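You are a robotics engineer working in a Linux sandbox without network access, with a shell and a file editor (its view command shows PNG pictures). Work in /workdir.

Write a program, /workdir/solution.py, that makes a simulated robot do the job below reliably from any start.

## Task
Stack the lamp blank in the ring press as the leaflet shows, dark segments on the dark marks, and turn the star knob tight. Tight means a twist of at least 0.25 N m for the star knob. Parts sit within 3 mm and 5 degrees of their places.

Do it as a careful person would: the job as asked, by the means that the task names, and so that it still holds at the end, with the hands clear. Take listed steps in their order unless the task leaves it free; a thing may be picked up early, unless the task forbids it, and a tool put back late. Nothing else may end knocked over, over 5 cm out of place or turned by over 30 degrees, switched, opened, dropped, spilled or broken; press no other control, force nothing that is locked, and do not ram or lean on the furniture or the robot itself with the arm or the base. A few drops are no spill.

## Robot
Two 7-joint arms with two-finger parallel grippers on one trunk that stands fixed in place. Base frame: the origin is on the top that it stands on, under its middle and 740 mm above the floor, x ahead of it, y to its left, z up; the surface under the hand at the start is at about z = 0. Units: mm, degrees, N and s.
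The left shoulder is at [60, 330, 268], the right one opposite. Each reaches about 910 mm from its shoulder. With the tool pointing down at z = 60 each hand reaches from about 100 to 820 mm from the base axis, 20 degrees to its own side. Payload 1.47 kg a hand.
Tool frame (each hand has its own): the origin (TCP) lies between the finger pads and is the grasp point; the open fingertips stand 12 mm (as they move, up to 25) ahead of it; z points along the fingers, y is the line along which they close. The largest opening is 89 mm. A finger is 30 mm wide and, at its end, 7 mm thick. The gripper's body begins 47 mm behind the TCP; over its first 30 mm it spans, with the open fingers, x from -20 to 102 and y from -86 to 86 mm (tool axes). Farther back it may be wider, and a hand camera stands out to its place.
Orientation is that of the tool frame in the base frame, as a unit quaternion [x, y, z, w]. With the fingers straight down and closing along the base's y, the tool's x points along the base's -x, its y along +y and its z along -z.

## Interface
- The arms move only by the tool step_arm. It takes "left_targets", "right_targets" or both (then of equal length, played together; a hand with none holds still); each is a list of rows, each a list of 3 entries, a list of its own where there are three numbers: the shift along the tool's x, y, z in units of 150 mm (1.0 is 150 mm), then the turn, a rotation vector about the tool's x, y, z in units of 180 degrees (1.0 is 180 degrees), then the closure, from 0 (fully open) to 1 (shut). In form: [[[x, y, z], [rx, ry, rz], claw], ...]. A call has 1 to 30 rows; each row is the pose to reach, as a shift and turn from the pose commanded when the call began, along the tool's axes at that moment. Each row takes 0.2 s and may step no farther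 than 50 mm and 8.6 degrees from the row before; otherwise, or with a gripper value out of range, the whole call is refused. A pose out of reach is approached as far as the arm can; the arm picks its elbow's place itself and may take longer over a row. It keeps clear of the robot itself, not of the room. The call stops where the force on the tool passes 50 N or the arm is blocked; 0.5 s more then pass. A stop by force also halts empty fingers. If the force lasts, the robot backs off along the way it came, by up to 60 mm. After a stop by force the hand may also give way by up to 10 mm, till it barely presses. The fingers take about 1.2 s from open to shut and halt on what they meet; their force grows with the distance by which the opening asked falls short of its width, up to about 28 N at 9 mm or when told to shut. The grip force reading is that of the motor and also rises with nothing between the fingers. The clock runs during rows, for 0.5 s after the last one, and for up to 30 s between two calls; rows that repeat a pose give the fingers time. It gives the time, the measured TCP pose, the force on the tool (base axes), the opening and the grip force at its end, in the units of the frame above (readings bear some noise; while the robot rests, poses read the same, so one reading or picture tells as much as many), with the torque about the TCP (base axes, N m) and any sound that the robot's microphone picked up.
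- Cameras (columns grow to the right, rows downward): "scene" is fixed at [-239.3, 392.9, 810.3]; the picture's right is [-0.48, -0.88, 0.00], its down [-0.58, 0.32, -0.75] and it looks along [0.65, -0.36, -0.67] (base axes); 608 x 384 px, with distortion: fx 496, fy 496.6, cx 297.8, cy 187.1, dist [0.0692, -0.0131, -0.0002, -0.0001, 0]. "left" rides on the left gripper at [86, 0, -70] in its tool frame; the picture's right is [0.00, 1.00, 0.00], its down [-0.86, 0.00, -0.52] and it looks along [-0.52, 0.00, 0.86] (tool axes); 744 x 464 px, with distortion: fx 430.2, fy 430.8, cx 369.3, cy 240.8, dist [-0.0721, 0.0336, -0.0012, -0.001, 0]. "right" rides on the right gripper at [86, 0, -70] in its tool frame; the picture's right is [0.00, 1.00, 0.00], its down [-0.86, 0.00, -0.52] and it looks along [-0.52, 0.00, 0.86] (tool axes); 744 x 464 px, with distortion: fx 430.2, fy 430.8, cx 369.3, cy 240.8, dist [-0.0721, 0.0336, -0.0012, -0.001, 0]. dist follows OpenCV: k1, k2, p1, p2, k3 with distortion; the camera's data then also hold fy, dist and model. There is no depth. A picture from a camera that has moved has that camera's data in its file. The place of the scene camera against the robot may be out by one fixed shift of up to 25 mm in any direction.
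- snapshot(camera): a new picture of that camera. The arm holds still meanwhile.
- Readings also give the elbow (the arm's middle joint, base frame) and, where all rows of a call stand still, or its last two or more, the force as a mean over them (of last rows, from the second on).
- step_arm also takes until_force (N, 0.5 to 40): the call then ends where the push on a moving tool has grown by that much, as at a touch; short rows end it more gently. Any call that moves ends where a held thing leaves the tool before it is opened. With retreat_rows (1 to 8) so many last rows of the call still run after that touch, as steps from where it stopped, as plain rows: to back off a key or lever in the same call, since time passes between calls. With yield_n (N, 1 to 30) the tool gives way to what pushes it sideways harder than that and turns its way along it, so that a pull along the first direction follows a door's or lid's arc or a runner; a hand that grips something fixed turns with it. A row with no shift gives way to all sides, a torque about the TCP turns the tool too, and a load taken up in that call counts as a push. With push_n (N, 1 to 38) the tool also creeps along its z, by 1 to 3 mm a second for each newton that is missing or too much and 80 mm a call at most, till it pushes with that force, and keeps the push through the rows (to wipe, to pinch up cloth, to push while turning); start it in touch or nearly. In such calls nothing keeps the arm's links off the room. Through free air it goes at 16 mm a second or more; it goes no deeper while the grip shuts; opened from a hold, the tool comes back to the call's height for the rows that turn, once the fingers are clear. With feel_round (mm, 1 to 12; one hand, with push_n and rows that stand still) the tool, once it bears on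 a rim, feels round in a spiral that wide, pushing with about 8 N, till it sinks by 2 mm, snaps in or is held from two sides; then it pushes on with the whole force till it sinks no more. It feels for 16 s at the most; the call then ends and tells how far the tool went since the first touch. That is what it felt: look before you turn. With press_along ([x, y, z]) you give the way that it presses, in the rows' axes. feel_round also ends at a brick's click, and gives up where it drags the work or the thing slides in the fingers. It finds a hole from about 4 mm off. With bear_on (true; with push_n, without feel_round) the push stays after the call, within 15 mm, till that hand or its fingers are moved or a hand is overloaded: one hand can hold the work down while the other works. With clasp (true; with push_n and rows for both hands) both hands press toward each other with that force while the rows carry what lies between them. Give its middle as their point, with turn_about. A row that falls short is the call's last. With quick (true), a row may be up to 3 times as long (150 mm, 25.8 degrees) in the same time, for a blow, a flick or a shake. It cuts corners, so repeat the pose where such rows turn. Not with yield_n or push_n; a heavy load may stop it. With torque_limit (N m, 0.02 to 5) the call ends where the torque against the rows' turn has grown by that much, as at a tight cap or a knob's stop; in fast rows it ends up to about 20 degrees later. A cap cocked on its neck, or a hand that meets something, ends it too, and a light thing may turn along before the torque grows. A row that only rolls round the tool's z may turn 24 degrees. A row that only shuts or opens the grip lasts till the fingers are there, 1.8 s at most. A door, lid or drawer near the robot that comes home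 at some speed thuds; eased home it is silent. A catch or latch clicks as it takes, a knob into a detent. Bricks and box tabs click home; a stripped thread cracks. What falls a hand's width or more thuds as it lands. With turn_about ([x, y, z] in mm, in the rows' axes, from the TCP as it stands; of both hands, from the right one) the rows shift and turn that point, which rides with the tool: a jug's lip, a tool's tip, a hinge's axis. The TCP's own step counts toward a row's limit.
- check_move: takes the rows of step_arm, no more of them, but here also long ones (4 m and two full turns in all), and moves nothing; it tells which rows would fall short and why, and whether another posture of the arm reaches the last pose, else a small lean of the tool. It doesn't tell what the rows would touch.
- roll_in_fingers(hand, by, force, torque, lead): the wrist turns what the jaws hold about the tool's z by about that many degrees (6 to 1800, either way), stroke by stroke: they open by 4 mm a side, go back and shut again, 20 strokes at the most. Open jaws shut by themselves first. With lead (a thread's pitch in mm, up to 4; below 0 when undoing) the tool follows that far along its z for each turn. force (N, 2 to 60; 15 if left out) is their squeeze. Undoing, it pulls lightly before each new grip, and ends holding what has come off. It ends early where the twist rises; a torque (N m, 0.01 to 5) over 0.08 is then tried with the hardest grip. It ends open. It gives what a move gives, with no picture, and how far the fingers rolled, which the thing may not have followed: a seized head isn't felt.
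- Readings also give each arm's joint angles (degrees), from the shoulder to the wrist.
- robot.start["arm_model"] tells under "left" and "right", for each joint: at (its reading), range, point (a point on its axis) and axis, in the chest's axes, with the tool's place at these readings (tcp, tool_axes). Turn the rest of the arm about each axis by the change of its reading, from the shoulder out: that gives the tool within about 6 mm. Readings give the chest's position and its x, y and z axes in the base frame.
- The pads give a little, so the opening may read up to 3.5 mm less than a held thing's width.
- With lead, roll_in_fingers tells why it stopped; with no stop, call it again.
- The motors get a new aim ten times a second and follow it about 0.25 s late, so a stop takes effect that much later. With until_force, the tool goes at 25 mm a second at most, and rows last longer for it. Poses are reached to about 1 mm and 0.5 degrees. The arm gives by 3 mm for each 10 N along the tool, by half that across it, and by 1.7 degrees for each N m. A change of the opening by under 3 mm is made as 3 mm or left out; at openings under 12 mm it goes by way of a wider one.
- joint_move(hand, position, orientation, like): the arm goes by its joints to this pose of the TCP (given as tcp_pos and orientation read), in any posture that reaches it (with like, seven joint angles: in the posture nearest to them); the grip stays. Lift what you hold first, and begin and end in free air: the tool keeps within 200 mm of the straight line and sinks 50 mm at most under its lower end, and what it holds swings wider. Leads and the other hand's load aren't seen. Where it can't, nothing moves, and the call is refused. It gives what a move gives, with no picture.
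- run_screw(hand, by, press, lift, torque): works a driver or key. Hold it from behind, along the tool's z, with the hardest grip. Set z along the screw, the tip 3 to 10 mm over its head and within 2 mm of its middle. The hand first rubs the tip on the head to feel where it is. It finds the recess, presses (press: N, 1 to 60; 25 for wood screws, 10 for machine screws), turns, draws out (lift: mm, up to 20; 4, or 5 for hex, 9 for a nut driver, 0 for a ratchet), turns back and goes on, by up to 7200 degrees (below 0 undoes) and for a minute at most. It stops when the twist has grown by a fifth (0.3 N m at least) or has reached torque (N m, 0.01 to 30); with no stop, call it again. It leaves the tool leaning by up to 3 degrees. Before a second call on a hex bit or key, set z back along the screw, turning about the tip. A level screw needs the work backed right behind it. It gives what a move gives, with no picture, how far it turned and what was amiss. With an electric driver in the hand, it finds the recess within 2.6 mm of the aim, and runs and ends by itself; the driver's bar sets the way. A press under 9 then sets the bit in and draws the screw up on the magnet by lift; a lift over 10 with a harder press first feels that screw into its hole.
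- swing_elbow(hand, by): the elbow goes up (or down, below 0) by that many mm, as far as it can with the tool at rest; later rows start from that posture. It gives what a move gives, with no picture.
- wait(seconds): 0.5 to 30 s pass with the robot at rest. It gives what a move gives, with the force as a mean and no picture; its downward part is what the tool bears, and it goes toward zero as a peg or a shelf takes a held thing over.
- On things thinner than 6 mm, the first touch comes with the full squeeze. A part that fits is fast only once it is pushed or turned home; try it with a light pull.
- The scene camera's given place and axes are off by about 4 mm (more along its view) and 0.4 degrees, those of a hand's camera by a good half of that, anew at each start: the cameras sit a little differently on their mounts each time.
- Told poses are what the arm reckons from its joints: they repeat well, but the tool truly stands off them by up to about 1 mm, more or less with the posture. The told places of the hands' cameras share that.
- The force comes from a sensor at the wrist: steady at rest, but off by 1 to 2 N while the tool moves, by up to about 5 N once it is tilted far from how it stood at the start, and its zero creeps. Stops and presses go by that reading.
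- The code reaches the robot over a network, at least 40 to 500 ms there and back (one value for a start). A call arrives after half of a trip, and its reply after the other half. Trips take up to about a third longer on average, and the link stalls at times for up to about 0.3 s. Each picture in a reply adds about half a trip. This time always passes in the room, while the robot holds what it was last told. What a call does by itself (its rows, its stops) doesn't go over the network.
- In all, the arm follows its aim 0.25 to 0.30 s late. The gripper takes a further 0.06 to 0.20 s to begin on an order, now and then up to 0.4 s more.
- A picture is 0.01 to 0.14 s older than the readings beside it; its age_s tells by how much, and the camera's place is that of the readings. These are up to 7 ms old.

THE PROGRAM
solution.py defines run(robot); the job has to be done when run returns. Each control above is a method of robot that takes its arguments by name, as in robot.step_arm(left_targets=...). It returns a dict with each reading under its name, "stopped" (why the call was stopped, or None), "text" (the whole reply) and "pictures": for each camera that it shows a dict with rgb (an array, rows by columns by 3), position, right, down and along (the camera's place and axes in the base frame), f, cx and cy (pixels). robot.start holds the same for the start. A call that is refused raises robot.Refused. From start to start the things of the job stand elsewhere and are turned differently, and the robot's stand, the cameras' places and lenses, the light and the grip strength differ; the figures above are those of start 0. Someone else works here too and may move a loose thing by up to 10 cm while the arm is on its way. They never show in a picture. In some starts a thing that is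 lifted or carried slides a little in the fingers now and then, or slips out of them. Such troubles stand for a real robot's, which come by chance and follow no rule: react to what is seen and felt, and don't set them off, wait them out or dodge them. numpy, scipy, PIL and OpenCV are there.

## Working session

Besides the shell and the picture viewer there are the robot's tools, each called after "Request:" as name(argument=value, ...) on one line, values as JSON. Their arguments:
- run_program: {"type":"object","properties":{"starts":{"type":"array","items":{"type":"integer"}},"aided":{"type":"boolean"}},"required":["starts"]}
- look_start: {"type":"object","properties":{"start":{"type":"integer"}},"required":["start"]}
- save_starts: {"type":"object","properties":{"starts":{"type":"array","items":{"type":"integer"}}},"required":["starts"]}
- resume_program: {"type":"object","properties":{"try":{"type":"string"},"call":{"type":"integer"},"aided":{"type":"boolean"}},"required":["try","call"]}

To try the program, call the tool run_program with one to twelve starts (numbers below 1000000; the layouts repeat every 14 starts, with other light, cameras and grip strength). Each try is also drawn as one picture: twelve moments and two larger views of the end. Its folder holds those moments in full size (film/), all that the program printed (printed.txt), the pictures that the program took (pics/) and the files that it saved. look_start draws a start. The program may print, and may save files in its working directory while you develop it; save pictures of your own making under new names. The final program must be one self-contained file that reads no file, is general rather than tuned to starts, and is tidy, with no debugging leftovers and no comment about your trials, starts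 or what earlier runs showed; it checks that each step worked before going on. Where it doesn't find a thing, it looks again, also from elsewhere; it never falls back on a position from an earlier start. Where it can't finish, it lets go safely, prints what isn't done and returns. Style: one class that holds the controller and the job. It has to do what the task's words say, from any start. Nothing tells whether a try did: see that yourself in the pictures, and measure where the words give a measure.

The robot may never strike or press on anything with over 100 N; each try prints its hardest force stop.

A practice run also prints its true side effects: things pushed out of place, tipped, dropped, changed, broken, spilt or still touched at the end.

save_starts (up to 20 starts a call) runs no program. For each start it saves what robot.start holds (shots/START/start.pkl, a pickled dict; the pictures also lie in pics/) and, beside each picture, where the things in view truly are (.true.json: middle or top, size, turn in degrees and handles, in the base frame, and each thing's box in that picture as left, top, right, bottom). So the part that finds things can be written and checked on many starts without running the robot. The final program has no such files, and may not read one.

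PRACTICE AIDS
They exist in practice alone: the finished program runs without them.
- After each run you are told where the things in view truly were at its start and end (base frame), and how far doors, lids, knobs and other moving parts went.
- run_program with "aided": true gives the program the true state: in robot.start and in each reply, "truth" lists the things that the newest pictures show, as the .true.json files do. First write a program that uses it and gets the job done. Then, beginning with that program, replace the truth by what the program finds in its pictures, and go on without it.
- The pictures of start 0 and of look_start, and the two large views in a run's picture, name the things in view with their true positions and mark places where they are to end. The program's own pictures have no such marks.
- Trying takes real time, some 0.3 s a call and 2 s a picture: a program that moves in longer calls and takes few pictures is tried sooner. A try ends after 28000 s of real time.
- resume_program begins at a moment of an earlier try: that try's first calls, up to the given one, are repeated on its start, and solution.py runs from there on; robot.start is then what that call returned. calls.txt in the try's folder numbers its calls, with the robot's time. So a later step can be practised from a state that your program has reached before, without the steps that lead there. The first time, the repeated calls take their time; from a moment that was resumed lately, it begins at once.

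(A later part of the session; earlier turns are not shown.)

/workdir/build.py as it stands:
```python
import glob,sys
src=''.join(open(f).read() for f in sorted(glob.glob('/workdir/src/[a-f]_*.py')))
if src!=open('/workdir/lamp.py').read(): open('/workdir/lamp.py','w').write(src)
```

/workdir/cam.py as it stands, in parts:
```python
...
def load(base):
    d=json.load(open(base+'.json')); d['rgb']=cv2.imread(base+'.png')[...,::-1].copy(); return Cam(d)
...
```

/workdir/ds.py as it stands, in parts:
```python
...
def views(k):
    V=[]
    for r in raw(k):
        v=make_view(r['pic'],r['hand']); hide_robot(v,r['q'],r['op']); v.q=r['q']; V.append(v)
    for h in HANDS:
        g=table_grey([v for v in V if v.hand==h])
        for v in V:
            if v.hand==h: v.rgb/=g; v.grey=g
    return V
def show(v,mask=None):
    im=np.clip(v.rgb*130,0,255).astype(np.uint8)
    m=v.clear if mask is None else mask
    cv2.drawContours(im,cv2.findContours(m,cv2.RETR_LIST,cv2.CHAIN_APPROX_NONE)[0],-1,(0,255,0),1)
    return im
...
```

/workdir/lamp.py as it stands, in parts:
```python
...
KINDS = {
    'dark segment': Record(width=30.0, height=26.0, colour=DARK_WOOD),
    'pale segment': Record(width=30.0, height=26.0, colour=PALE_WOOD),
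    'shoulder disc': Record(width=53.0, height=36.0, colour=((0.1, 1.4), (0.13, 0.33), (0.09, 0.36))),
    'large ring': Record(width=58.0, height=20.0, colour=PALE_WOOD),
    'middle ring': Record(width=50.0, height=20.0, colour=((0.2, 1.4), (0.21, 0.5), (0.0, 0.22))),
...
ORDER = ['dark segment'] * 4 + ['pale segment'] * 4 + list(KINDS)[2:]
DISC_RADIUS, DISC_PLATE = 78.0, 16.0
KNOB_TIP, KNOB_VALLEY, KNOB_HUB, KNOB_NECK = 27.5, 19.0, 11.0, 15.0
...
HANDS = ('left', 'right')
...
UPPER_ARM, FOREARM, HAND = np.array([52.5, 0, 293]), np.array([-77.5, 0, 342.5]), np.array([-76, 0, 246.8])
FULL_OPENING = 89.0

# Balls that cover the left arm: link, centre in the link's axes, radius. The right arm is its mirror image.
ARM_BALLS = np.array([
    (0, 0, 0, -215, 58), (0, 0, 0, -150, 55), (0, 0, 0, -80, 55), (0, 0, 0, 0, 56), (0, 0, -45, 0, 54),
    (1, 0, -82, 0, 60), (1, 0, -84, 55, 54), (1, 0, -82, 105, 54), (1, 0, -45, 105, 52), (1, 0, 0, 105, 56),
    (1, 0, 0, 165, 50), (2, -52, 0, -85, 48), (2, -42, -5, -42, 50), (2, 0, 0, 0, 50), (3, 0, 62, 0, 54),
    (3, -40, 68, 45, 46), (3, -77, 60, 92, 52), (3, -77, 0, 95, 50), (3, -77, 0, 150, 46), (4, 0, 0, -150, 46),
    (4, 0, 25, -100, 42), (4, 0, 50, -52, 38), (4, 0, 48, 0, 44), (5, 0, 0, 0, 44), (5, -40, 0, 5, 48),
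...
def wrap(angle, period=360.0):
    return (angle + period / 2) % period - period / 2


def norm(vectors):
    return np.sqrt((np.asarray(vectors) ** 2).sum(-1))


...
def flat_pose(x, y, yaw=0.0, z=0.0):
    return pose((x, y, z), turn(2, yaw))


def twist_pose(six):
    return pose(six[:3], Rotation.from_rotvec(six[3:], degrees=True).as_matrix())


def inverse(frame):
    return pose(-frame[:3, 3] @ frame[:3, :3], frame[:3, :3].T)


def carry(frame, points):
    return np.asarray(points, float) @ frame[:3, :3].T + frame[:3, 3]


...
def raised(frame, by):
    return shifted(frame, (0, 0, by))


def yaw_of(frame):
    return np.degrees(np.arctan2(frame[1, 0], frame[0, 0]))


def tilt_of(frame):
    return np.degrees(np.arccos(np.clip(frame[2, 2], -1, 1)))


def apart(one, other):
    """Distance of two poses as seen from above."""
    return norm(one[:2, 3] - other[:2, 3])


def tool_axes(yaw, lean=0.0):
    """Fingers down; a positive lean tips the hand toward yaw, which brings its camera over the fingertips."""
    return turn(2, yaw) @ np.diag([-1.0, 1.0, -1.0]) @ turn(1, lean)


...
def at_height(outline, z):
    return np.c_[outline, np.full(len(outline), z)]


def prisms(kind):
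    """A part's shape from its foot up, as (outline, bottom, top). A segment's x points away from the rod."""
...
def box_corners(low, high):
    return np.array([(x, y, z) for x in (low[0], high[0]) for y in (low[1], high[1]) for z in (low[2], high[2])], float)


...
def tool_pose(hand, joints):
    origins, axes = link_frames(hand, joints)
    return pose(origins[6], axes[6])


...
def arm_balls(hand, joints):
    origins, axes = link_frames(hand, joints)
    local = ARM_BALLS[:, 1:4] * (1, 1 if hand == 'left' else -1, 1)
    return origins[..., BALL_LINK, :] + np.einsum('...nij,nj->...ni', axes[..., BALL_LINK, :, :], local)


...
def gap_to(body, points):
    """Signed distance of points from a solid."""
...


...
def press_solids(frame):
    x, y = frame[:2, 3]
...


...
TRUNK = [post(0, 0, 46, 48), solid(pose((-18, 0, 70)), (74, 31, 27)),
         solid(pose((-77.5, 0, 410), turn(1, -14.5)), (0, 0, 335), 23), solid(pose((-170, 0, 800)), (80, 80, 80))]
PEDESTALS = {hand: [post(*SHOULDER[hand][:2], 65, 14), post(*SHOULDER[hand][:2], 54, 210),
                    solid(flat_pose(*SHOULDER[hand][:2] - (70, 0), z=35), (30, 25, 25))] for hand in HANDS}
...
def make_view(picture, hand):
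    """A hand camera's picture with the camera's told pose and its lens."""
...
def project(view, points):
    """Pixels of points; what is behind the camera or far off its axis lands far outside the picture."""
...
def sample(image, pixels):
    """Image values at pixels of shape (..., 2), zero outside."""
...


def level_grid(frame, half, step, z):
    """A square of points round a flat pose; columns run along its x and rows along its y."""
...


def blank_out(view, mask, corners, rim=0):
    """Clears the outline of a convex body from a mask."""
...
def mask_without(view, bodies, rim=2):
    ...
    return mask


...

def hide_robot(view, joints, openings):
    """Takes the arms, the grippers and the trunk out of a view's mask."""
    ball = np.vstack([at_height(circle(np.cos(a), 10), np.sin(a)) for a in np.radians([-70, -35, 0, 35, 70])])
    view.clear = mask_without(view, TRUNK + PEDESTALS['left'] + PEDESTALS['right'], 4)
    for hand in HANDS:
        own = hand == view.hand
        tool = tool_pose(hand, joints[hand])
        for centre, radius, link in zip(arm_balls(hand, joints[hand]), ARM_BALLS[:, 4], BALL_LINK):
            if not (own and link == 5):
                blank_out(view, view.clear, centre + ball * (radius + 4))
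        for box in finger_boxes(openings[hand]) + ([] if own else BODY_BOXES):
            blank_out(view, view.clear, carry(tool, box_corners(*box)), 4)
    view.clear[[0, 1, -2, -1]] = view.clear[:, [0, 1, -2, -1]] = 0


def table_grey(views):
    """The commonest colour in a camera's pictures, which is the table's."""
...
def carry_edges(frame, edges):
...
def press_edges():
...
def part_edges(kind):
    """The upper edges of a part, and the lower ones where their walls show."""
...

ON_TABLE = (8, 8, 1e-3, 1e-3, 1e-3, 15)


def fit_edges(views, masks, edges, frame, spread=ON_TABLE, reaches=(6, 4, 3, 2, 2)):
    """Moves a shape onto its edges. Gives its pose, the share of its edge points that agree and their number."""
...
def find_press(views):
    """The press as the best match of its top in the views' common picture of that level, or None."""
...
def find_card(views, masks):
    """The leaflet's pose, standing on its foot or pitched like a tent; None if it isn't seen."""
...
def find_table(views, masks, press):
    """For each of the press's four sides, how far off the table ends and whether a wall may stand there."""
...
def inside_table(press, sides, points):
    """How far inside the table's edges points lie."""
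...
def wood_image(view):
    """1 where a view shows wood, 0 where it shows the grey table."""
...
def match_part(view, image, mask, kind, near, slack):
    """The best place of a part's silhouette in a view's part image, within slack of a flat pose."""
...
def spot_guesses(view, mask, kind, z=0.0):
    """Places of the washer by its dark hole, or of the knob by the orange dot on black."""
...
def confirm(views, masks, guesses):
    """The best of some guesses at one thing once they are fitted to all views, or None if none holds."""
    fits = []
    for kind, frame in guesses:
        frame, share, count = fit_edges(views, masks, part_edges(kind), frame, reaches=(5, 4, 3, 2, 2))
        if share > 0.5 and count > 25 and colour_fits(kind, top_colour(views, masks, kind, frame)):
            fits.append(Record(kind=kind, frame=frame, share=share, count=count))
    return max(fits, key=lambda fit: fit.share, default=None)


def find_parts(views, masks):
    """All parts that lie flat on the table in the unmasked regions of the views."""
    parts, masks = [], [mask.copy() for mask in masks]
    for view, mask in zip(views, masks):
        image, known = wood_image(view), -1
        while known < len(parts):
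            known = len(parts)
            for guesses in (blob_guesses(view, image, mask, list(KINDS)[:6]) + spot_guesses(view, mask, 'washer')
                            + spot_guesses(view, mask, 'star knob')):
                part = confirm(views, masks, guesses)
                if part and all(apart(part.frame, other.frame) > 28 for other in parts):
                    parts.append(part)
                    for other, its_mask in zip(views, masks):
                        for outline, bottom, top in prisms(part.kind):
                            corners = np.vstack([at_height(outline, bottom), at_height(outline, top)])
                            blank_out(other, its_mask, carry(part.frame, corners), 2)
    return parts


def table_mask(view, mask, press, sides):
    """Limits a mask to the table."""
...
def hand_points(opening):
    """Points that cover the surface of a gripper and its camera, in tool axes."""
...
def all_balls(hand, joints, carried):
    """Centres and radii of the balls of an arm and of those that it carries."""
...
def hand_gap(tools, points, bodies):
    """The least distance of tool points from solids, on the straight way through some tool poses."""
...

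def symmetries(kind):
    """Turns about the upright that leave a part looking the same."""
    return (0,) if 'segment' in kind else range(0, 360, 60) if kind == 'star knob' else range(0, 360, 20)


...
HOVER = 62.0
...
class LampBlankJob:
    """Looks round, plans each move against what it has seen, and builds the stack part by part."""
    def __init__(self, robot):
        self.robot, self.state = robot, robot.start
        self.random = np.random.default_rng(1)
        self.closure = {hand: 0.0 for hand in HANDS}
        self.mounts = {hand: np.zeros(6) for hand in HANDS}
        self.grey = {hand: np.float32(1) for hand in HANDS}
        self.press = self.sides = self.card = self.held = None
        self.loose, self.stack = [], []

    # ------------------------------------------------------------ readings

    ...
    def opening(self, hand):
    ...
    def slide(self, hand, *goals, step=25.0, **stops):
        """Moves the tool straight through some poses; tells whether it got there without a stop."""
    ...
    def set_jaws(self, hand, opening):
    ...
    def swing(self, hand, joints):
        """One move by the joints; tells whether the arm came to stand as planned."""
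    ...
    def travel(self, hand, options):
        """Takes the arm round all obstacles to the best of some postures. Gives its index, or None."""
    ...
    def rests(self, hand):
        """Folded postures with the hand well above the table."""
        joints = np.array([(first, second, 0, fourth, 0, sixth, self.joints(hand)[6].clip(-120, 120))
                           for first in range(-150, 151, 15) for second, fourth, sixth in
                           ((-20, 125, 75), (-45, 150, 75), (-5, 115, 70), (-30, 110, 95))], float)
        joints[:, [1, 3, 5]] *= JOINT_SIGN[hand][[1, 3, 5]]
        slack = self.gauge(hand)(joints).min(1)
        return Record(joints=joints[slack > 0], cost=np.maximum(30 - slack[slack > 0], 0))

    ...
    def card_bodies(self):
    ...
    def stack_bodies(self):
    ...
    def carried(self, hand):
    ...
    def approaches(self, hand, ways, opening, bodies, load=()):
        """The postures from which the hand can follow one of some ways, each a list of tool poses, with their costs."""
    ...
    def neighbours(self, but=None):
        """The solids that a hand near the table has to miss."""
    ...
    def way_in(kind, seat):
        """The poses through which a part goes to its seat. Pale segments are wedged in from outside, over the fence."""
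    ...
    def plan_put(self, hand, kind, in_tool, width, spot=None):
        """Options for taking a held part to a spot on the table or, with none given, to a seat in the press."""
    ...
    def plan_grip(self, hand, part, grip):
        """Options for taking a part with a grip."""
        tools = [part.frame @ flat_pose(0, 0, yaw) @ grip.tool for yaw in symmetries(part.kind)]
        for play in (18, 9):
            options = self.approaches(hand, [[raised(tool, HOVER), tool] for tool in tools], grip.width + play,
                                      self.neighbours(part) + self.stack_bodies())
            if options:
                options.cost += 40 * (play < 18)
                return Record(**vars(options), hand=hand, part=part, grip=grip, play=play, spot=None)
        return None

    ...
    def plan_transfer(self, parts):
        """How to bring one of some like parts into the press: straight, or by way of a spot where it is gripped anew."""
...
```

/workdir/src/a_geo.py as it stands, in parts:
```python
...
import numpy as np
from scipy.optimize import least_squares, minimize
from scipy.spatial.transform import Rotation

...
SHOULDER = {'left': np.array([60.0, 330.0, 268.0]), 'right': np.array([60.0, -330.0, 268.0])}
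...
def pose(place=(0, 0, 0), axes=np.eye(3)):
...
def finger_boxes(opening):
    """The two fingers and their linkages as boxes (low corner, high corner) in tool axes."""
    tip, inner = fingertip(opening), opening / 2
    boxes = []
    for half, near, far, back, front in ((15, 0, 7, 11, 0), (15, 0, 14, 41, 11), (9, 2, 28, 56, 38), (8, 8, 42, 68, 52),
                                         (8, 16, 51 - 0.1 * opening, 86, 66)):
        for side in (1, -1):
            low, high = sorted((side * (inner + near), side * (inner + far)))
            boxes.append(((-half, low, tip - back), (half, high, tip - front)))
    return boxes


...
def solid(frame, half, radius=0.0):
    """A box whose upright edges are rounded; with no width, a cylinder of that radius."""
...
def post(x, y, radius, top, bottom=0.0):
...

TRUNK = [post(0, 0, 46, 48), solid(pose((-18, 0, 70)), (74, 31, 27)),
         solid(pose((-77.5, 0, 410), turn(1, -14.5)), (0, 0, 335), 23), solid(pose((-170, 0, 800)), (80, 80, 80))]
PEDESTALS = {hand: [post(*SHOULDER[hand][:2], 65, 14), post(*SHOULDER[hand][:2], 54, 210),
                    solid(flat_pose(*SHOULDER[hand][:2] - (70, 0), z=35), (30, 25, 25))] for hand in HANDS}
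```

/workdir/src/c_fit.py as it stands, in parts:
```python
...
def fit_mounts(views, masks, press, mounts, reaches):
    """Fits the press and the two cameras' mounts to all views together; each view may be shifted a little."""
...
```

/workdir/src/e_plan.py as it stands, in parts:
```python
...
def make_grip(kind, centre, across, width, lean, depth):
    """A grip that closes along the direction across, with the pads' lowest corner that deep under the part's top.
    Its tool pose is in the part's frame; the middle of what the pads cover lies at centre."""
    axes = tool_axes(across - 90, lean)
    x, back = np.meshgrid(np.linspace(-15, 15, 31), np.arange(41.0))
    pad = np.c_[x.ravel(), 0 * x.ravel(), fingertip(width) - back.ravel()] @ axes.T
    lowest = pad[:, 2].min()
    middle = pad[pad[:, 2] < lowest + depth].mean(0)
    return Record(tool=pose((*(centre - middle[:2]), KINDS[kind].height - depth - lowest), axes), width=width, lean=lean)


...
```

```bash
cd /workdir && df -h . | tail -1 && ls runs/008_start21 runs/008_start21/pics && cat runs/008_start21/pics/002_left.json && cat cam.py | head -50 && python3 - <<'E'
import re
p='src/a_geo.py'; s=open(p).read()
s=s.replace("from scipy.optimize import least_squares, minimize\n","")
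s=s.replace("(8, 16, 51 - 0.1 * opening, 86, 66)","(8, 16, 55 - 0.13 * opening, 86, 66)")
s=s.replace("solid(pose((-18, 0, 70)), (74, 31, 27)),","solid(pose((-10, 0, 78)), (82, 31, 34)),")
s=s.replace("post(*SHOULDER[hand][:2], 54, 210)","post(*SHOULDER[hand][:2], 49, 210)")
open(p,'w').write(s)
p='src/c_fit.py'; s=open(p).read()
s=re.sub(r"    fit_mounts.own.*\n","",s)
open(p,'w').write(s)
p='src/e_plan.py'; s=open(p).read()
s=s.replace("""    middle = pad[pad[:, 2] < lowest + depth].mean(0)
""","""    covered = pad[pad[:, 2] < lowest + depth]
    middle = (covered.min(0) + covered.max(0)) / 2
""")
open(p,'w').write(s)
E
```

```text
/dev/vda        252G  1.9G   80G   3% /
runs/008_start21:
calls.txt
film
film.png
pics
printed.txt
solution.py
views.pkl

runs/008_start21/pics:
000_left.json
000_left.png
000_right.json
000_right.png
000_scene.json
000_scene.png
002_left.json
002_left.png
005_left.json
005_left.png
007_left.json
007_left.png
010_right.json
010_right.png
012_right.json
012_right.png
015_right.json
015_right.png
{"position": [460.8, -53.3, 463.3], "right": [-1.0, 0.0018, 0.0019], "down": [0.0025, 0.8561, 0.5168], "along": [-0.0006, 0.5168, -0.8561], "f": 430.2, "cx": 369.3, "cy": 240.8, "fy": 430.8, "dist": [-0.0721, 0.0336, -0.0012, -0.001, 0], "model": "radial", "age_s": 0.05}import numpy as np,cv2,json,pickle
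class Cam:
    def __init__(s,d):
        s.rgb=d.get('rgb'); s.p=np.array(d['position'],float)
        R=np.array([d['right'],d['down'],d['along']],float).T; u,_,vt=np.linalg.svd(R); s.R=u@vt
        s.K=np.array([[d['f'],0,d['cx']],[0,d['fy'],d['cy']],[0,0,1]]); s.d=np.array(d['dist'],float)
    def proj(s,P):
        q=(np.asarray(P,float)-s.p)@s.R; x=q[...,0]/q[...,2]; y=q[...,1]/q[...,2]; r=x*x+y*y; k1,k2,p1,p2,k3=s.d
        g=1+k1*r+k2*r*r
        uv=np.stack([(x*g+2*p1*x*y+p2*(r+2*x*x))*s.K[0,0]+s.K[0,2],(y*g+p1*(r+2*y*y)+2*p2*x*y)*s.K[1,1]+s.K[1,2]],-1)
        uv[(q[...,2]<1)|(r>1.6)]=-1e4
        return uv
    def ray(s,uv):
        n=cv2.undistortPoints(np.asarray(uv,float).reshape(-1,1,2),s.K,s.d).reshape(-1,2)
        return np.c_[n,np.ones(len(n))]@s.R.T
    def plane(s,uv,z):
        r=s.ray(uv); return s.p+r*((z-s.p[2])/r[:,2:3])
    def ortho(s,x0,x1,y0,y1,res,z=0):
        X,Y=np.meshgrid(np.arange(x1,x0,-res),np.arange(y1,y0,-res),indexing='ij')
        uv=s.proj(np.stack([X,Y,X*0+z],-1)).astype(np.float32)
        return cv2.remap(s.rgb,uv[...,0],uv[...,1],cv2.INTER_LINEAR)
def load(base):
    d=json.load(open(base+'.json')); d['rgb']=cv2.imread(base+'.png')[...,::-1].copy(); return Cam(d)
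def save(n,rgb): cv2.imwrite('/workdir/pics/'+n+'.png',np.ascontiguousarray(rgb[...,::-1]))
def grid(ims,n):
    ims=list(ims)+[np.zeros_like(ims[0])]*(-len(ims)%n); return np.vstack([np.hstack(ims[i:i+n]) for i in range(0,len(ims),n)])
def snap(path,cam=None):
    o=pickle.load(open(path,'rb')); c=Cam(next(iter(o['pictures'].values()))); c.o=o; return c
```

```bash
cd /workdir && sed -i 's/\[a-f\]_/[a-g]_/' build.py && python3 - <<'E'
p='src/b_vis.py'; s=open(p).read()
s=s.replace("def hide_robot(view, joints, openings):","def hide_robot(view, joints, tools, openings):")
s=s.replace("""        tool = tool_pose(hand, joints[hand])
""","")
s=s.replace("carry(tool, box_corners(*box))","carry(tools[hand], box_corners(*box))")
open(p,'w').write(s)
p='ds.py'; s=open(p).read()
s=s.replace("hide_robot(v,r['q'],r['op'])","hide_robot(v,r['q'],{h:tool_pose(h,r['q'][h]) for h in HANDS},r['op'])")
open(p,'w').write(s)

p='src/d_find.py'; s=open(p).read()
s=s.replace("""    for kind, frame in guesses:
        frame, share, count = fit_edges(views, masks, part_edges(kind), frame, reaches=(5, 4, 3, 2, 2))
""","""    for kind, frame in guesses:
        near = min(norm(view.frame[:3, 3] - frame[:3, 3]) for view in views) < 280
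        frame, share, count = fit_edges(views, masks, part_edges(kind), frame, reaches=(11, 8) * int(near) + (5, 4, 3, 2, 2))
""")
s=s.replace("""                    for other, its_mask in zip(views, masks):
                        for outline, bottom, top in prisms(part.kind):
                            corners = np.vstack([at_height(outline, bottom), at_height(outline, top)])
                            blank_out(other, its_mask, carry(part.frame, corners), 2)
    return parts
""","""                    blank_part(views, masks, part.kind, part.frame)
    return parts


def blank_part(views, masks, kind, frame, rim=2):
    for view, mask in zip(views, masks):
        for outline, bottom, top in prisms(kind):
            blank_out(view, mask, carry(frame, np.vstack([at_height(outline, bottom), at_height(outline, top)])), rim)


def share_shown(view, mask, kind, frame):
    \"\"\"How much of a part's top lies in a view's mask.\"\"\"
    outline, _, top = prisms(kind)[0 if kind == 'shoulder disc' else -1]
    points = np.vstack([at_height(outline * share, top) for share in (0.4, 0.7, 1.0)])
    return (sample(mask, project(view, carry(frame, points))) > 0).mean()


def find_again(view, mask, part):
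    \"\"\"A known part near the place where it was last seen, or None.\"\"\"
    guesses = [(part.kind, part.frame)]
    if part.kind in WOODEN:
        guesses.append((part.kind, match_part(view, wood_image(view), mask, part.kind, part.frame, 16)[1]))
    else:
        guesses += [guess for group in spot_guesses(view, mask, part.kind) for guess in group
                    if apart(guess[1], part.frame) < 20]
    return confirm([view], [mask], guesses)


def fit_hold(view, kind, tool, in_tool):
    \"\"\"A held part's pose in tool axes, or None; between the pads it can only have slid and swivelled.\"\"\"
    pivot = pose(carry(in_tool, (0, 0, KINDS[kind].height / 2)))
    edges = carry_edges(inverse(pivot) @ in_tool, part_edges(kind))
    slid = [(x, 0, z, 0, swivel, 0) for x in (0, -6, 6) for z in (0, 6, -6) for swivel in (0, -14, 14)]
    best = (0.45, None)
    for start in slid:
        frame, share, count = fit_edges([view], [view.clear], edges, tool @ pivot @ twist_pose(start), IN_HAND,
                                        (10, 7, 5, 3, 2, 2))
        if share > best[0] and count > 15:
            best = (share, inverse(tool) @ frame @ inverse(pivot) @ in_tool)
        if share > 0.8 and count > 25:
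            break
    return best[1]
""")
s=s.replace("list(KINDS)[:6]","WOODEN")
open(p,'w').write(s)
p='src/c_fit.py'; s=open(p).read()
s=s.replace("ON_TABLE = (8, 8, 1e-3, 1e-3, 1e-3, 15)\n","""# How far a thing may be off along and about its axes.
ON_TABLE = (8, 8, 1e-3, 1e-3, 1e-3, 15)
ON_TABLE_NEAR = (3, 3, 1, 1e-3, 1e-3, 1)
IN_HAND = (3, 0.5, 3, 0.2, 3, 0.2)
""")
open(p,'w').write(s)
p='src/a_geo.py'; s=open(p).read()
s=s.replace("DISC_RADIUS, DISC_PLATE","WOODEN = list(KINDS)[:6]\nDISC_RADIUS, DISC_PLATE",1)
open(p,'w').write(s)
p='src/f_job.py'; s=open(p).read()
s=s.replace("""        return Record(joints=joints[slack > 0], cost=np.maximum(30 - slack[slack > 0], 0))""",
"""        return Record(joints=joints, cost=np.maximum(30 - slack, 0) + 1e3 * (slack < -8))""")
s=s.replace("""        self.loose, self.stack = [], []
""","""        self.loose, self.stack = [], []
        self.unseen, self.last_loss = np.zeros((0, 3)), None
""")
s=s.replace("""                return Record(**vars(options), hand=hand, part=part, grip=grip, play=play, spot=None)""",
"""                return Record(**vars(options), hand=hand, part=part, grip=grip, play=play, spot=None)""")
open(p,'w').write(s)
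E
cat > src/g_work.py <<'E'

    # ------------------------------------------------------------ looking

    def look(self, hand, picture=None):
        """A new view from a hand's camera, with balanced colours and the robot masked out."""
        view = make_view(picture or self.robot.snapshot(camera=hand)['pictures'][hand], hand)
        view.frame = view.told @ twist_pose(self.mounts[hand])
        view.rgb /= self.grey[hand]
        hide_robot(view, *({one: reading(one) for one in HANDS} for reading in (self.joints, self.tool, self.opening)))
        return view

    def look_round(self):
        """Four views from each hand; only the last joint turns, since the room isn't known yet."""
        views = []
        for hand in HANDS:
            joints = self.joints(hand)
            views.append(self.look(hand))
            for roll in sorted(wrap(joints[6] + np.array([90, 180, 270])), key=lambda angle: abs(angle - joints[6])):
                self.swing(hand, np.r_[joints[:6], np.clip(roll, -155, 155)])
                views.append(self.look(hand))
            grey = table_grey(views[-4:])
            self.grey[hand] = self.grey[hand] * grey
            for view in views[-4:]:
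                view.rgb /= grey
        return views

    def survey(self):
        """Finds the press, calibrates the cameras on it, and finds the leaflet, the walls and the parts."""
        for _ in range(3):
            views = self.look_round()
            press = find_press(views)
            if press is not None:
                break
            for hand in HANDS:
                self.slide(hand, raised(self.tool(hand), 60), until_force=8)
        else:
            raise RuntimeError('the press was not found')
        masks = [mask_without(view, press_solids(press)[2:]) for view in views]
        self.press, self.mounts = fit_mounts(views, masks, press, self.mounts, (7, 6, 4, 3, 2, 2))
        self.card = find_card(views, [mask_without(view, press_solids(self.press)) for view in views])
        masks = [mask_without(view, press_solids(self.press) + self.card_bodies(), 6) for view in views]
        self.sides = find_table(views, masks, self.press)
        self.unseen = self.open_places()
        self.take_stock(views)

    def open_places(self):
        """A grid over all of the table where a part could lie."""
        points = level_grid(self.press, 900, 30, 10).reshape(-1, 3)
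        bodies = press_solids(self.press) + self.card_bodies() + PEDESTALS['left'] + PEDESTALS['right'] + TRUNK
        room = np.min([gap_to(body, points) for body in bodies] + [inside_table(self.press, self.sides, points)], 0)
        reach = np.min([norm(points[:, :2] - SHOULDER[hand][:2]) for hand in HANDS], 0)
        return points[(room > 12) & (reach < 900)]

    def take_stock(self, views):
        """Brings the list of loose parts up to date with what some views show."""
        hidden = press_solids(self.press) + self.stack_bodies() + self.card_bodies()
        masks = [table_mask(view, mask_without(view, hidden, 3), self.press, self.sides) for view in views]
        if self.held:
            blank_part(views, masks, self.held.kind, self.tool(self.held.hand) @ self.held.frame, 12)
        probes = self.unseen[:, None] + box_corners((-22, -22, -10), (22, 22, 16))
        for view, mask in zip(views, masks):
            seen = (sample(mask, project(view, probes)) > 0).mean(1) > 0.8 if len(probes) else np.zeros(0, bool)
            probes = probes[~seen | (norm(probes[:, 0] - view.frame[:3, 3]) > 750)]
        self.unseen = probes.mean(1) - (0, 0, 3)
        for part in sorted(self.loose, key=lambda part: norm(part.frame[:3, 3] - views[0].frame[:3, 3])):
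            self.check_part(part, views[0], masks[0])
            if any(part is other for other in self.loose):
                blank_part(views, masks, part.kind, part.frame, 4)
        for part in find_parts(views, masks):
            if all(apart(part.frame, other.frame) > 28 for other in self.loose):
                part.seen_from, part.seen_in = min(norm(view.frame[:3, 3] - part.frame[:3, 3]) for view in views), views[0].told
                self.loose.append(part)

    def check_part(self, part, view, mask):
        """Corrects a loose part's place by a view, or forgets the part if the view shows that it is gone."""
        shown, distance = share_shown(view, mask, part.kind, part.frame), norm(view.frame[:3, 3] - part.frame[:3, 3])
        if shown > 0.45 and distance < 520:
            found = find_again(view, mask, part)
            if found and (distance < max(part.seen_from, 260) or apart(found.frame, part.frame) > 6):
                part.frame, part.seen_from, part.seen_in = found.frame, distance, view.told
            elif not found and shown > 0.9 and distance < 400:
                self.forget(part)

    def forget(self, part):
        self.loose = [other for other in self.loose if other is not part]
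        self.suspect(part.frame[:3, 3], 170)

    def suspect(self, place, radius):
        """Marks the table round a place as to be looked at again."""
        points = self.open_places()
        near = norm(points[:, :2] - place[:2]) < radius
        self.unseen = np.vstack([self.unseen[norm(self.unseen[:, :2] - place[:2]) >= radius], points[near]])
        self.last_loss = place

    def search(self):
        """Looks at a part of the table that hasn't been seen, first near the place where a thing went missing."""
        if len(self.unseen) == 0:
            self.unseen = self.open_places()
        centre = self.press[:3, 3] if self.last_loss is None else self.last_loss
        crowd = np.exp(-(norm(self.unseen[:, None] - self.unseen) / 110) ** 2).sum(1)
        target = self.unseen[np.argmax(np.sqrt(crowd) * np.exp(-norm(self.unseen - centre) / 220))]
        plans = [(hand, options) for hand in HANDS for options in [self.plan_view(hand, target)] if options]
        for hand, options in sorted(plans, key=lambda plan: plan[1].cost.min()):
            if self.travel(hand, options) is not None:
                self.take_stock([self.look(hand)])
                break
        self.unseen = self.unseen[norm(self.unseen - target) > 50]

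    def plan_view(self, hand, target):
        """Options for looking at a point of the table with nothing in between."""
        other, tools, start = HANDS[hand == 'left'], [], self.random.uniform(0, 30)
        bodies = TRUNK + PEDESTALS['left'] + PEDESTALS['right'] + self.card_bodies() + self.stack_bodies()
        its_centres, its_radii = all_balls(other, self.joints(other), self.carried(other))
        for yaw in np.arange(start, 360, 30):
            for lean in (5, 31, 55):
                axes = tool_axes(yaw, lean)
                eye = target - 330 * axes @ CAMERA_AXIS
                sight = np.linspace(target, eye, 14)[1:]
                if min(gap_to(body, sight).min() for body in bodies) > 8 and (norm(sight[:, None] - its_centres) > its_radii).all():
                    tools.append(pose(eye - axes @ CAMERA_PLACE, axes))
        options = self.approaches(hand, [[tool] for tool in tools], self.opening(hand), [])
        if options:
            sights = np.linspace(target, [carry(tools[k], CAMERA_PLACE) for k in options.index], 14, axis=1)[:, 1:-3]
            gaps = norm(sights[:, :, None] - arm_balls(hand, options.joints)[:, None]) - ARM_BALLS[:, 4]
            options.cost += 4 * np.maximum(40 - gaps.min((1, 2)), 0)
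        return options

    # ------------------------------------------------------------ handling parts

    def holds(self):
        return -5 < self.opening(self.held.hand) - self.held.width < 3

    def touch_down(self, hand, goal, force=4.0):
        """Lowers the tool to a little under a pose, the last of the way slowly, till it touches.
        Gives how far above the pose it stopped."""
        if self.tool(hand)[2, 3] < goal[2, 3] + 13 or self.slide(hand, raised(goal, 11), step=5, until_force=force + 4):
            self.slide(hand, raised(goal, -2.5), step=1.2, until_force=force)
        return self.tool(hand)[2, 3] - goal[2, 3]

    def pick(self, plan):
        """Takes a part as planned, after a last look at it; tells whether the hand holds it."""
        hand, part, grip = plan.hand, plan.part, plan.grip
        self.set_jaws(hand, grip.width + plan.play)
        if self.travel(hand, plan) is None:
            return False
        view = self.look(hand)
        self.take_stock([view])
        if part.seen_in is not view.told:
            self.forget(part)
            return False
        hover = self.tool(hand)
        tool = min((part.frame @ flat_pose(0, 0, yaw) @ grip.tool for yaw in symmetries(part.kind, 2)),
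                   key=lambda tool: turn_between(tool, hover))
        bodies = self.neighbours(part) + self.stack_bodies()
        if apart(tool, hover) > 18 or turn_between(tool, hover) > 14 or hand_gap(
                [raised(tool, HOVER), tool], hand_points(self.opening(hand)), bodies) < 1:
            return False
        self.slide(hand, raised(tool, 40))
        if self.slide(hand, tool, step=4, until_force=6):
            self.set_jaws(hand, 0)
            self.held = Record(hand=hand, kind=part.kind, frame=inverse(self.tool(hand)) @ part.frame, width=grip.width)
            self.held.frame[1, 3] = inverse(grip.tool)[1, 3]
            if self.holds():
                self.loose = [other for other in self.loose if other is not part]
            else:
                self.held = None
                self.set_jaws(hand, grip.width + plan.play)
        self.slide(hand, raised(self.tool(hand), tool[2, 3] + HOVER - self.tool(hand)[2, 3]), step=15)
        return self.held is not None and self.check_hold() is not None

    def check_hold(self):
        """Looks how the held part lies in the fingers. Gives the view, or None if the part is gone."""
        hand = self.held.hand
        if not self.holds():
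            self.held = None
            self.suspect(self.tool(hand)[:3, 3], 250)
            self.set_jaws(hand, 60)
            return None
        view = self.look(hand)
        frame = fit_hold(view, self.held.kind, self.tool(hand), self.held.frame)
        self.held.frame = self.held.frame if frame is None else frame
        return view

    def press_in(self, view):
        """The press as a near view shows it, which is what counts for a part seen in the same view."""
        mask = mask_without(view, press_solids(self.press)[2:])
        blank_part([view], [mask], self.held.kind, self.tool(self.held.hand) @ self.held.frame, 6)
        for part in self.stack:
            blank_part([view], [mask], part.kind, part.frame, 5)
        frame, share, count = fit_edges([view], [mask], press_edges(), self.press, ON_TABLE_NEAR, (8, 6, 4, 3, 2, 2))
        return frame if share > 0.5 and count > 25 else self.press

    def put(self, spot):
        """Takes the held part to a spot on the table or, with none given, to its seat in the press."""
        hand, kind = self.held.hand, self.held.kind
        options = self.plan_put(hand, kind, self.held.frame, self.held.width, spot)
        index = options and self.travel(hand, options)
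        if index is None:
            raise RuntimeError(f'no way was found for the {kind}')
        place = options.places[options.index[index]]
        way = self.way_in(kind, place) if spot is None else [raised(place, HOVER), raised(place, 35), place]
        back = self.tool(hand)
        if 'segment' in kind:
            self.slide(hand, way[1] @ inverse(self.held.frame))
        view = self.check_hold()
        if view is None:
            return
        shift = self.press_in(view) @ inverse(self.press) if spot is None else np.eye(4)
        tools = [shift @ frame @ inverse(self.held.frame) for frame in way[1:]]
        self.slide(hand, tools[0])
        for tool in tools[1:-1]:
            self.slide(hand, tool, step=2.5, until_force=6)
        if kind == 'star knob':
            raise RuntimeError('knob')
        height = self.touch_down(hand, tools[-1])
        if height > 4:
            raise RuntimeError('not seated')
        self.set_jaws(hand, self.held.width + 12)
        self.held = None
        (self.stack if spot is None else self.loose).append(Record(kind=kind, frame=place, seen_from=300, seen_in=None))
        self.slide(hand, raised(self.tool(hand), tools[0][2, 3] - self.tool(hand)[2, 3]), step=12)
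        self.slide(hand, back)

    # ------------------------------------------------------------ the whole job

    def next_part(self):
        kind = ORDER[len(self.stack)]
        parts = [part for part in self.loose if part.kind == kind]
        if not parts:
            return self.search()
        plan = self.plan_transfer(parts)
        if plan is None:
            raise RuntimeError(f'no grip was found for a {kind}')
        if self.pick(plan):
            self.put(plan.spot)

    def build(self):
        for _ in range(70):
            if len(self.stack) == len(ORDER):
                return
            self.next_part()
        raise RuntimeError('too many tries')

    def run(self):
        try:
            self.survey()
            self.build()
        except RuntimeError as problem:
            print(f'Not done: {problem}.')


def run(robot):
    LampBlankJob(robot).run()
E
python3 - <<'E'
p='/workdir/src/a_geo.py'; s=open(p).read()
s=s.replace("FULL_OPENING = 89.0\n","FULL_OPENING = 89.0\nCAMERA_PLACE, CAMERA_AXIS = np.array([86.0, 0, -70]), np.array([-0.52, 0, 0.854])\n")
s=s.replace("def apart(one","""def turn_between(one, other):
    return np.degrees(np.arccos(np.clip(((one[:3, :3] * other[:3, :3]).sum() - 1) / 2, -1, 1)))


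def apart(one""")
open(p,'w').write(s)
p='/workdir/src/e_plan.py'; s=open(p).read()
s=s.replace("def symmetries(kind):","def symmetries(kind, step=20):").replace("else range(0, 360, 20)","else range(0, 360, step)")
open(p,'w').write(s)
E
cat > dev.py <<'E'
"""Development wrapper: logging, saved looks, saved states for resume."""
import sys,time,pickle,os,json,traceback,functools
sys.path.insert(0,'/workdir')
import numpy as np
import lamp
from lamp import *
np.set_printoptions(precision=1,suppress=True,linewidth=200)
LOG=open('log.txt','w'); T0=time.time()
def log(*a): print(*a,file=LOG,flush=True)
def fmt(T):
    return 'None' if T is None else f'({T[0,3]:.1f},{T[1,3]:.1f},{T[2,3]:.1f} y{yaw_of(T):.1f} t{tilt_of(T):.1f})'
class Spy:
    def __init__(s,robot): s.r=robot; s.start=robot.start; s.Refused=robot.Refused; s.n=0; s.last=robot.start; s.truth=robot.start.get('truth'); s.pic=None
    def __getattr__(s,name):
        f=getattr(s.r,name)
        def call(**k):
            s.n+=1
            try: o=f(**k)
            except s.r.Refused as e:
                log(f'  #{s.n} {name} REFUSED {e}'); raise
            if 'truth' in o: s.truth=o['truth']
            if name=='snapshot': s.pic=o['pictures'][k['camera']]; return o
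            s.last=o
            h=k.get('hand') or ('left' if 'left_targets' in k else 'right')
            ex={a:b for a,b in k.items() if a not in('left_targets','right_targets','position','orientation','like','hand')}
            rows=len(k.get(h+'_targets',[]))
            extra=[l for l in o['text'].split('\n') if l and not any(l.startswith(x) for x in('t:','left_','right_','chest','truth'))]
            if name=='joint_move': ex={'dq':np.abs(np.array(o[h+'_joint angles'])-k['like']).max().round(1)}
            log(f"  #{s.n} t{o['t']:.0f} {name[:5]} {h[0]} {rows or ''} {ex or ''} p{np.array(o[h+'_tcp_pos'])} F{np.array(o[h+'_wrist_force'])} M{np.array(o[h+'_wrist_torque'])*100} op{o[h+'_opening']} g{o[h+'_grip_force']}",('STOP '+str(o['stopped'])) if o['stopped'] else '',' | '.join(extra)[:400])
            return o
        return call
def state(j): return {k:v for k,v in vars(j).items() if k not in('robot','state')}
def short(x):
    if isinstance(x,np.ndarray): return fmt(x) if x.shape==(4,4) else str(x) if x.size<9 else f'arr{x.shape}'
    if isinstance(x,Record):
        if hasattr(x,'rgb'): return 'view'
        if hasattr(x,'grip'): return f'plan[{x.hand} {short(x.part)} lean{x.grip.lean} w{x.grip.width} play{x.play} c{getattr(x,"total",0):.0f} spot{short(x.spot)}]'
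        if hasattr(x,'kind'): return x.kind+fmt(x.frame)
        if hasattr(x,'cost'): return f'opts{len(x.cost)} c{x.cost.min():.0f}'
        return 'rec'
    if isinstance(x,(list,tuple)): return '['+' '.join(map(short,x))+']'
    if isinstance(x,float): return f'{x:.2f}'
    return str(x)
def trace(owner,name,enter=False,skip=1):
    f=getattr(owner,name)
    @functools.wraps(f)
    def g(*a,**k):
        t=time.time()
        if enter: log(f'{name}({" ".join(map(short,a[skip:]))}) real{time.time()-T0:.0f}')
        r=f(*a,**k)
        log(f' {name}{"" if enter else short(a[skip:])} -> {short(r)}'+(f' [{time.time()-t:.0f}s]' if time.time()-t>3 else '')); return r
    setattr(owner,name,g)
J=LampBlankJob
for n in('pick','put','search'): trace(J,n,True)
for n in('plan_transfer','touch_down','press_in','forget','suspect','thread_on','seat_segment','screw_on','verify','set_down','tighten'):
    if hasattr(J,n): trace(J,n)
_look=J.look; LOOKS=[]
def look(s,hand,picture=None):
    v=_look(s,hand,picture); r=s.robot
    LOOKS.append(pickle.dumps(dict(n=r.n,hand=hand,caller=sys._getframe(1).f_code.co_name,pic={k:x for k,x in r.pic.items() if k!='rgb'},job=state(s),state={k:x for k,x in s.state.items() if k not in('pictures','text')},truth=r.truth)))
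    os.makedirs('looks',exist_ok=True); open(f'looks/{r.n:03d}.pkl','wb').write(LOOKS.pop()); cv2.imwrite(f'looks/{r.n:03d}.png',r.pic['rgb'][...,::-1])
    log(f'  #{r.n} look {hand} by {sys._getframe(1).f_code.co_name}'); return v
J.look=look
_fh=lamp.fit_hold
def fit_hold(view,kind,tool,in_tool):
    r=_fh(view,kind,tool,in_tool)
    d=None if r is None else np.r_[r[:3,3]-in_tool[:3,3],Rotation.from_matrix(r[:3,:3]@in_tool[:3,:3].T).as_rotvec(degrees=True)]
    log(' fit_hold change',d,'world',fmt(tool@(in_tool if r is None else r)),true_near(kind,tool@in_tool)); return r
lamp.fit_hold=fit_hold
SPY=[None]
def true_near(kind,F):
    T=SPY[0].truth
    if not T: return ''
    T=T['things'] if isinstance(T,dict) else T
    T=[t for t in T if t['name'][:4]==kind[:4] or kind=='washer' and 'washer' in t['name']]
    if not T: return 'true: none'
    t=min(T,key=lambda t:norm(np.array(t['centre'])-F[:3,3])); return f"true {t['centre']} yaw{wrap(t['yaw']-90*('segm' in kind)):.0f} tilt{t['tilt']}"
_ts=J.take_stock
def take_stock(s,views):
    before={id(p):p.frame for p in s.loose}; keep=list(s.loose); r=_ts(s,views)
    for p in s.loose:
        if id(p) not in before: log('  new',short(p),true_near(p.kind,p.frame))
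        elif before[id(p)] is not p.frame: log('  upd',short(p),f'by {apart(p.frame,before[id(p)]):.1f}',true_near(p.kind,p.frame))
    return r
J.take_stock=take_stock
_np=J.next_part
def next_part(s):
    os.makedirs('states',exist_ok=True); pickle.dump(state(s),open(f'states/{s.robot.n:03d}.pkl','wb'))
    log(f'=== state {s.robot.n} stack {len(s.stack)} loose {len(s.loose)} unseen {len(s.unseen)}')
    if len(s.stack)>=CONF.get('stop',99): raise RuntimeError('dev stop')
    return _np(s)
J.next_part=next_part
CONF=json.load(open('/workdir/conf.json'))
def run(robot):
    spy=SPY[0]=Spy(robot); j=J(spy)
    if CONF.get('state') and robot.start['t']>0:
        vars(j).update(pickle.load(open(CONF['state'],'rb'))); spy.n=int(os.path.basename(CONF['state'])[:3]); j.survey=lambda:None
        if 'left_tcp_pos' not in j.state: j.state=spy.wait(seconds=0.5)
    try:
        if CONF.get('script'): exec(open(CONF['script']).read(),{**globals(),'j':j,'robot':spy})
        else: j.run()
    except Exception: log(traceback.format_exc()); print(traceback.format_exc()[-600:])
    log('END stack',len(j.stack),f'real {time.time()-T0:.0f}s'); print('stack',len(j.stack),'calls',spy.n)
E
cp solution.py collect.py
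cat > solution.py <<'E'
import sys; sys.path.insert(0,'/workdir')
from dev import run
E
echo '{"stop":2}' > conf.json; python3 build.py; python3 -c "import lamp"
```

```text
(no output)
```

Request:
run_program(starts=[6], aided=true)

```text
start 6: the program ran to its end; ended at 55 s after 30 calls; force stops 0; side effects: lamp segment2 is still touched; picture: runs/009_start6/film.png
truly, at the start (base frame, mm): dark segment middle [277.0, 650.0, 13.0], turned 168.0 degrees; pale segment middle [479.0, -157.0, 13.0], turned 133.0 degrees; dark segment middle [509.0, 218.0, 13.0], turned -169.0 degrees; pale segment middle [220.0, 17.0, 13.0], turned 34.0 degrees; dark segment middle [224.0, 387.0, 13.0], turned 2.0 degrees; pale segment middle [169.0, -217.0, 13.0], turned 118.0 degrees; dark segment middle [108.0, 626.0, 13.0], turned -12.0 degrees; pale segment middle [462.0, 146.0, 13.0], turned -14.0 degrees; shoulder disc middle [435.0, 499.0, 18.0], turned 86.0 degrees; large neck ring middle [379.0, -37.0, 10.0], turned -97.0 degrees; middle neck ring middle [512.0, 61.0, 10.0], turned -42.0 degrees; small neck ring middle [217.0, -135.0, 10.0], turned 17.0 degrees; thick washer middle [307.0, -166.0, 5.0], turned 79.0 degrees; star knob middle [55.0, 510.0, 15.0], turned -169.0 degrees; leaflet middle [682.0, 167.0, 133.0], turned -90.0 degrees
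truly, at the end (base frame, mm): dark segment middle [277.0, 650.0, 13.0], turned 168.0 degrees; pale segment middle [479.0, -157.0, 13.0], turned 133.0 degrees; dark segment middle [294.0, 151.0, 39.0], turned 0.0 degrees; pale segment middle [220.0, 17.0, 13.0], turned 34.0 degrees; dark segment middle [224.0, 387.0, 13.0], turned 2.0 degrees; pale segment middle [169.0, -217.0, 13.0], turned 118.0 degrees; dark segment middle [108.0, 626.0, 13.0], turned -12.0 degrees; pale segment middle [462.0, 146.0, 13.0], turned -14.0 degrees; shoulder disc middle [435.0, 499.0, 18.0], turned 86.0 degrees; large neck ring middle [379.0, -37.0, 10.0], turned -97.0 degrees; small neck ring middle [217.0, -135.0, 10.0], turned 17.0 degrees; thick washer middle [307.0, -166.0, 5.0], turned 79.0 degrees; leaflet middle [682.0, 167.0, 133.0], turned -90.0 degrees
Not done: not seated.
stack 0 calls 30
```

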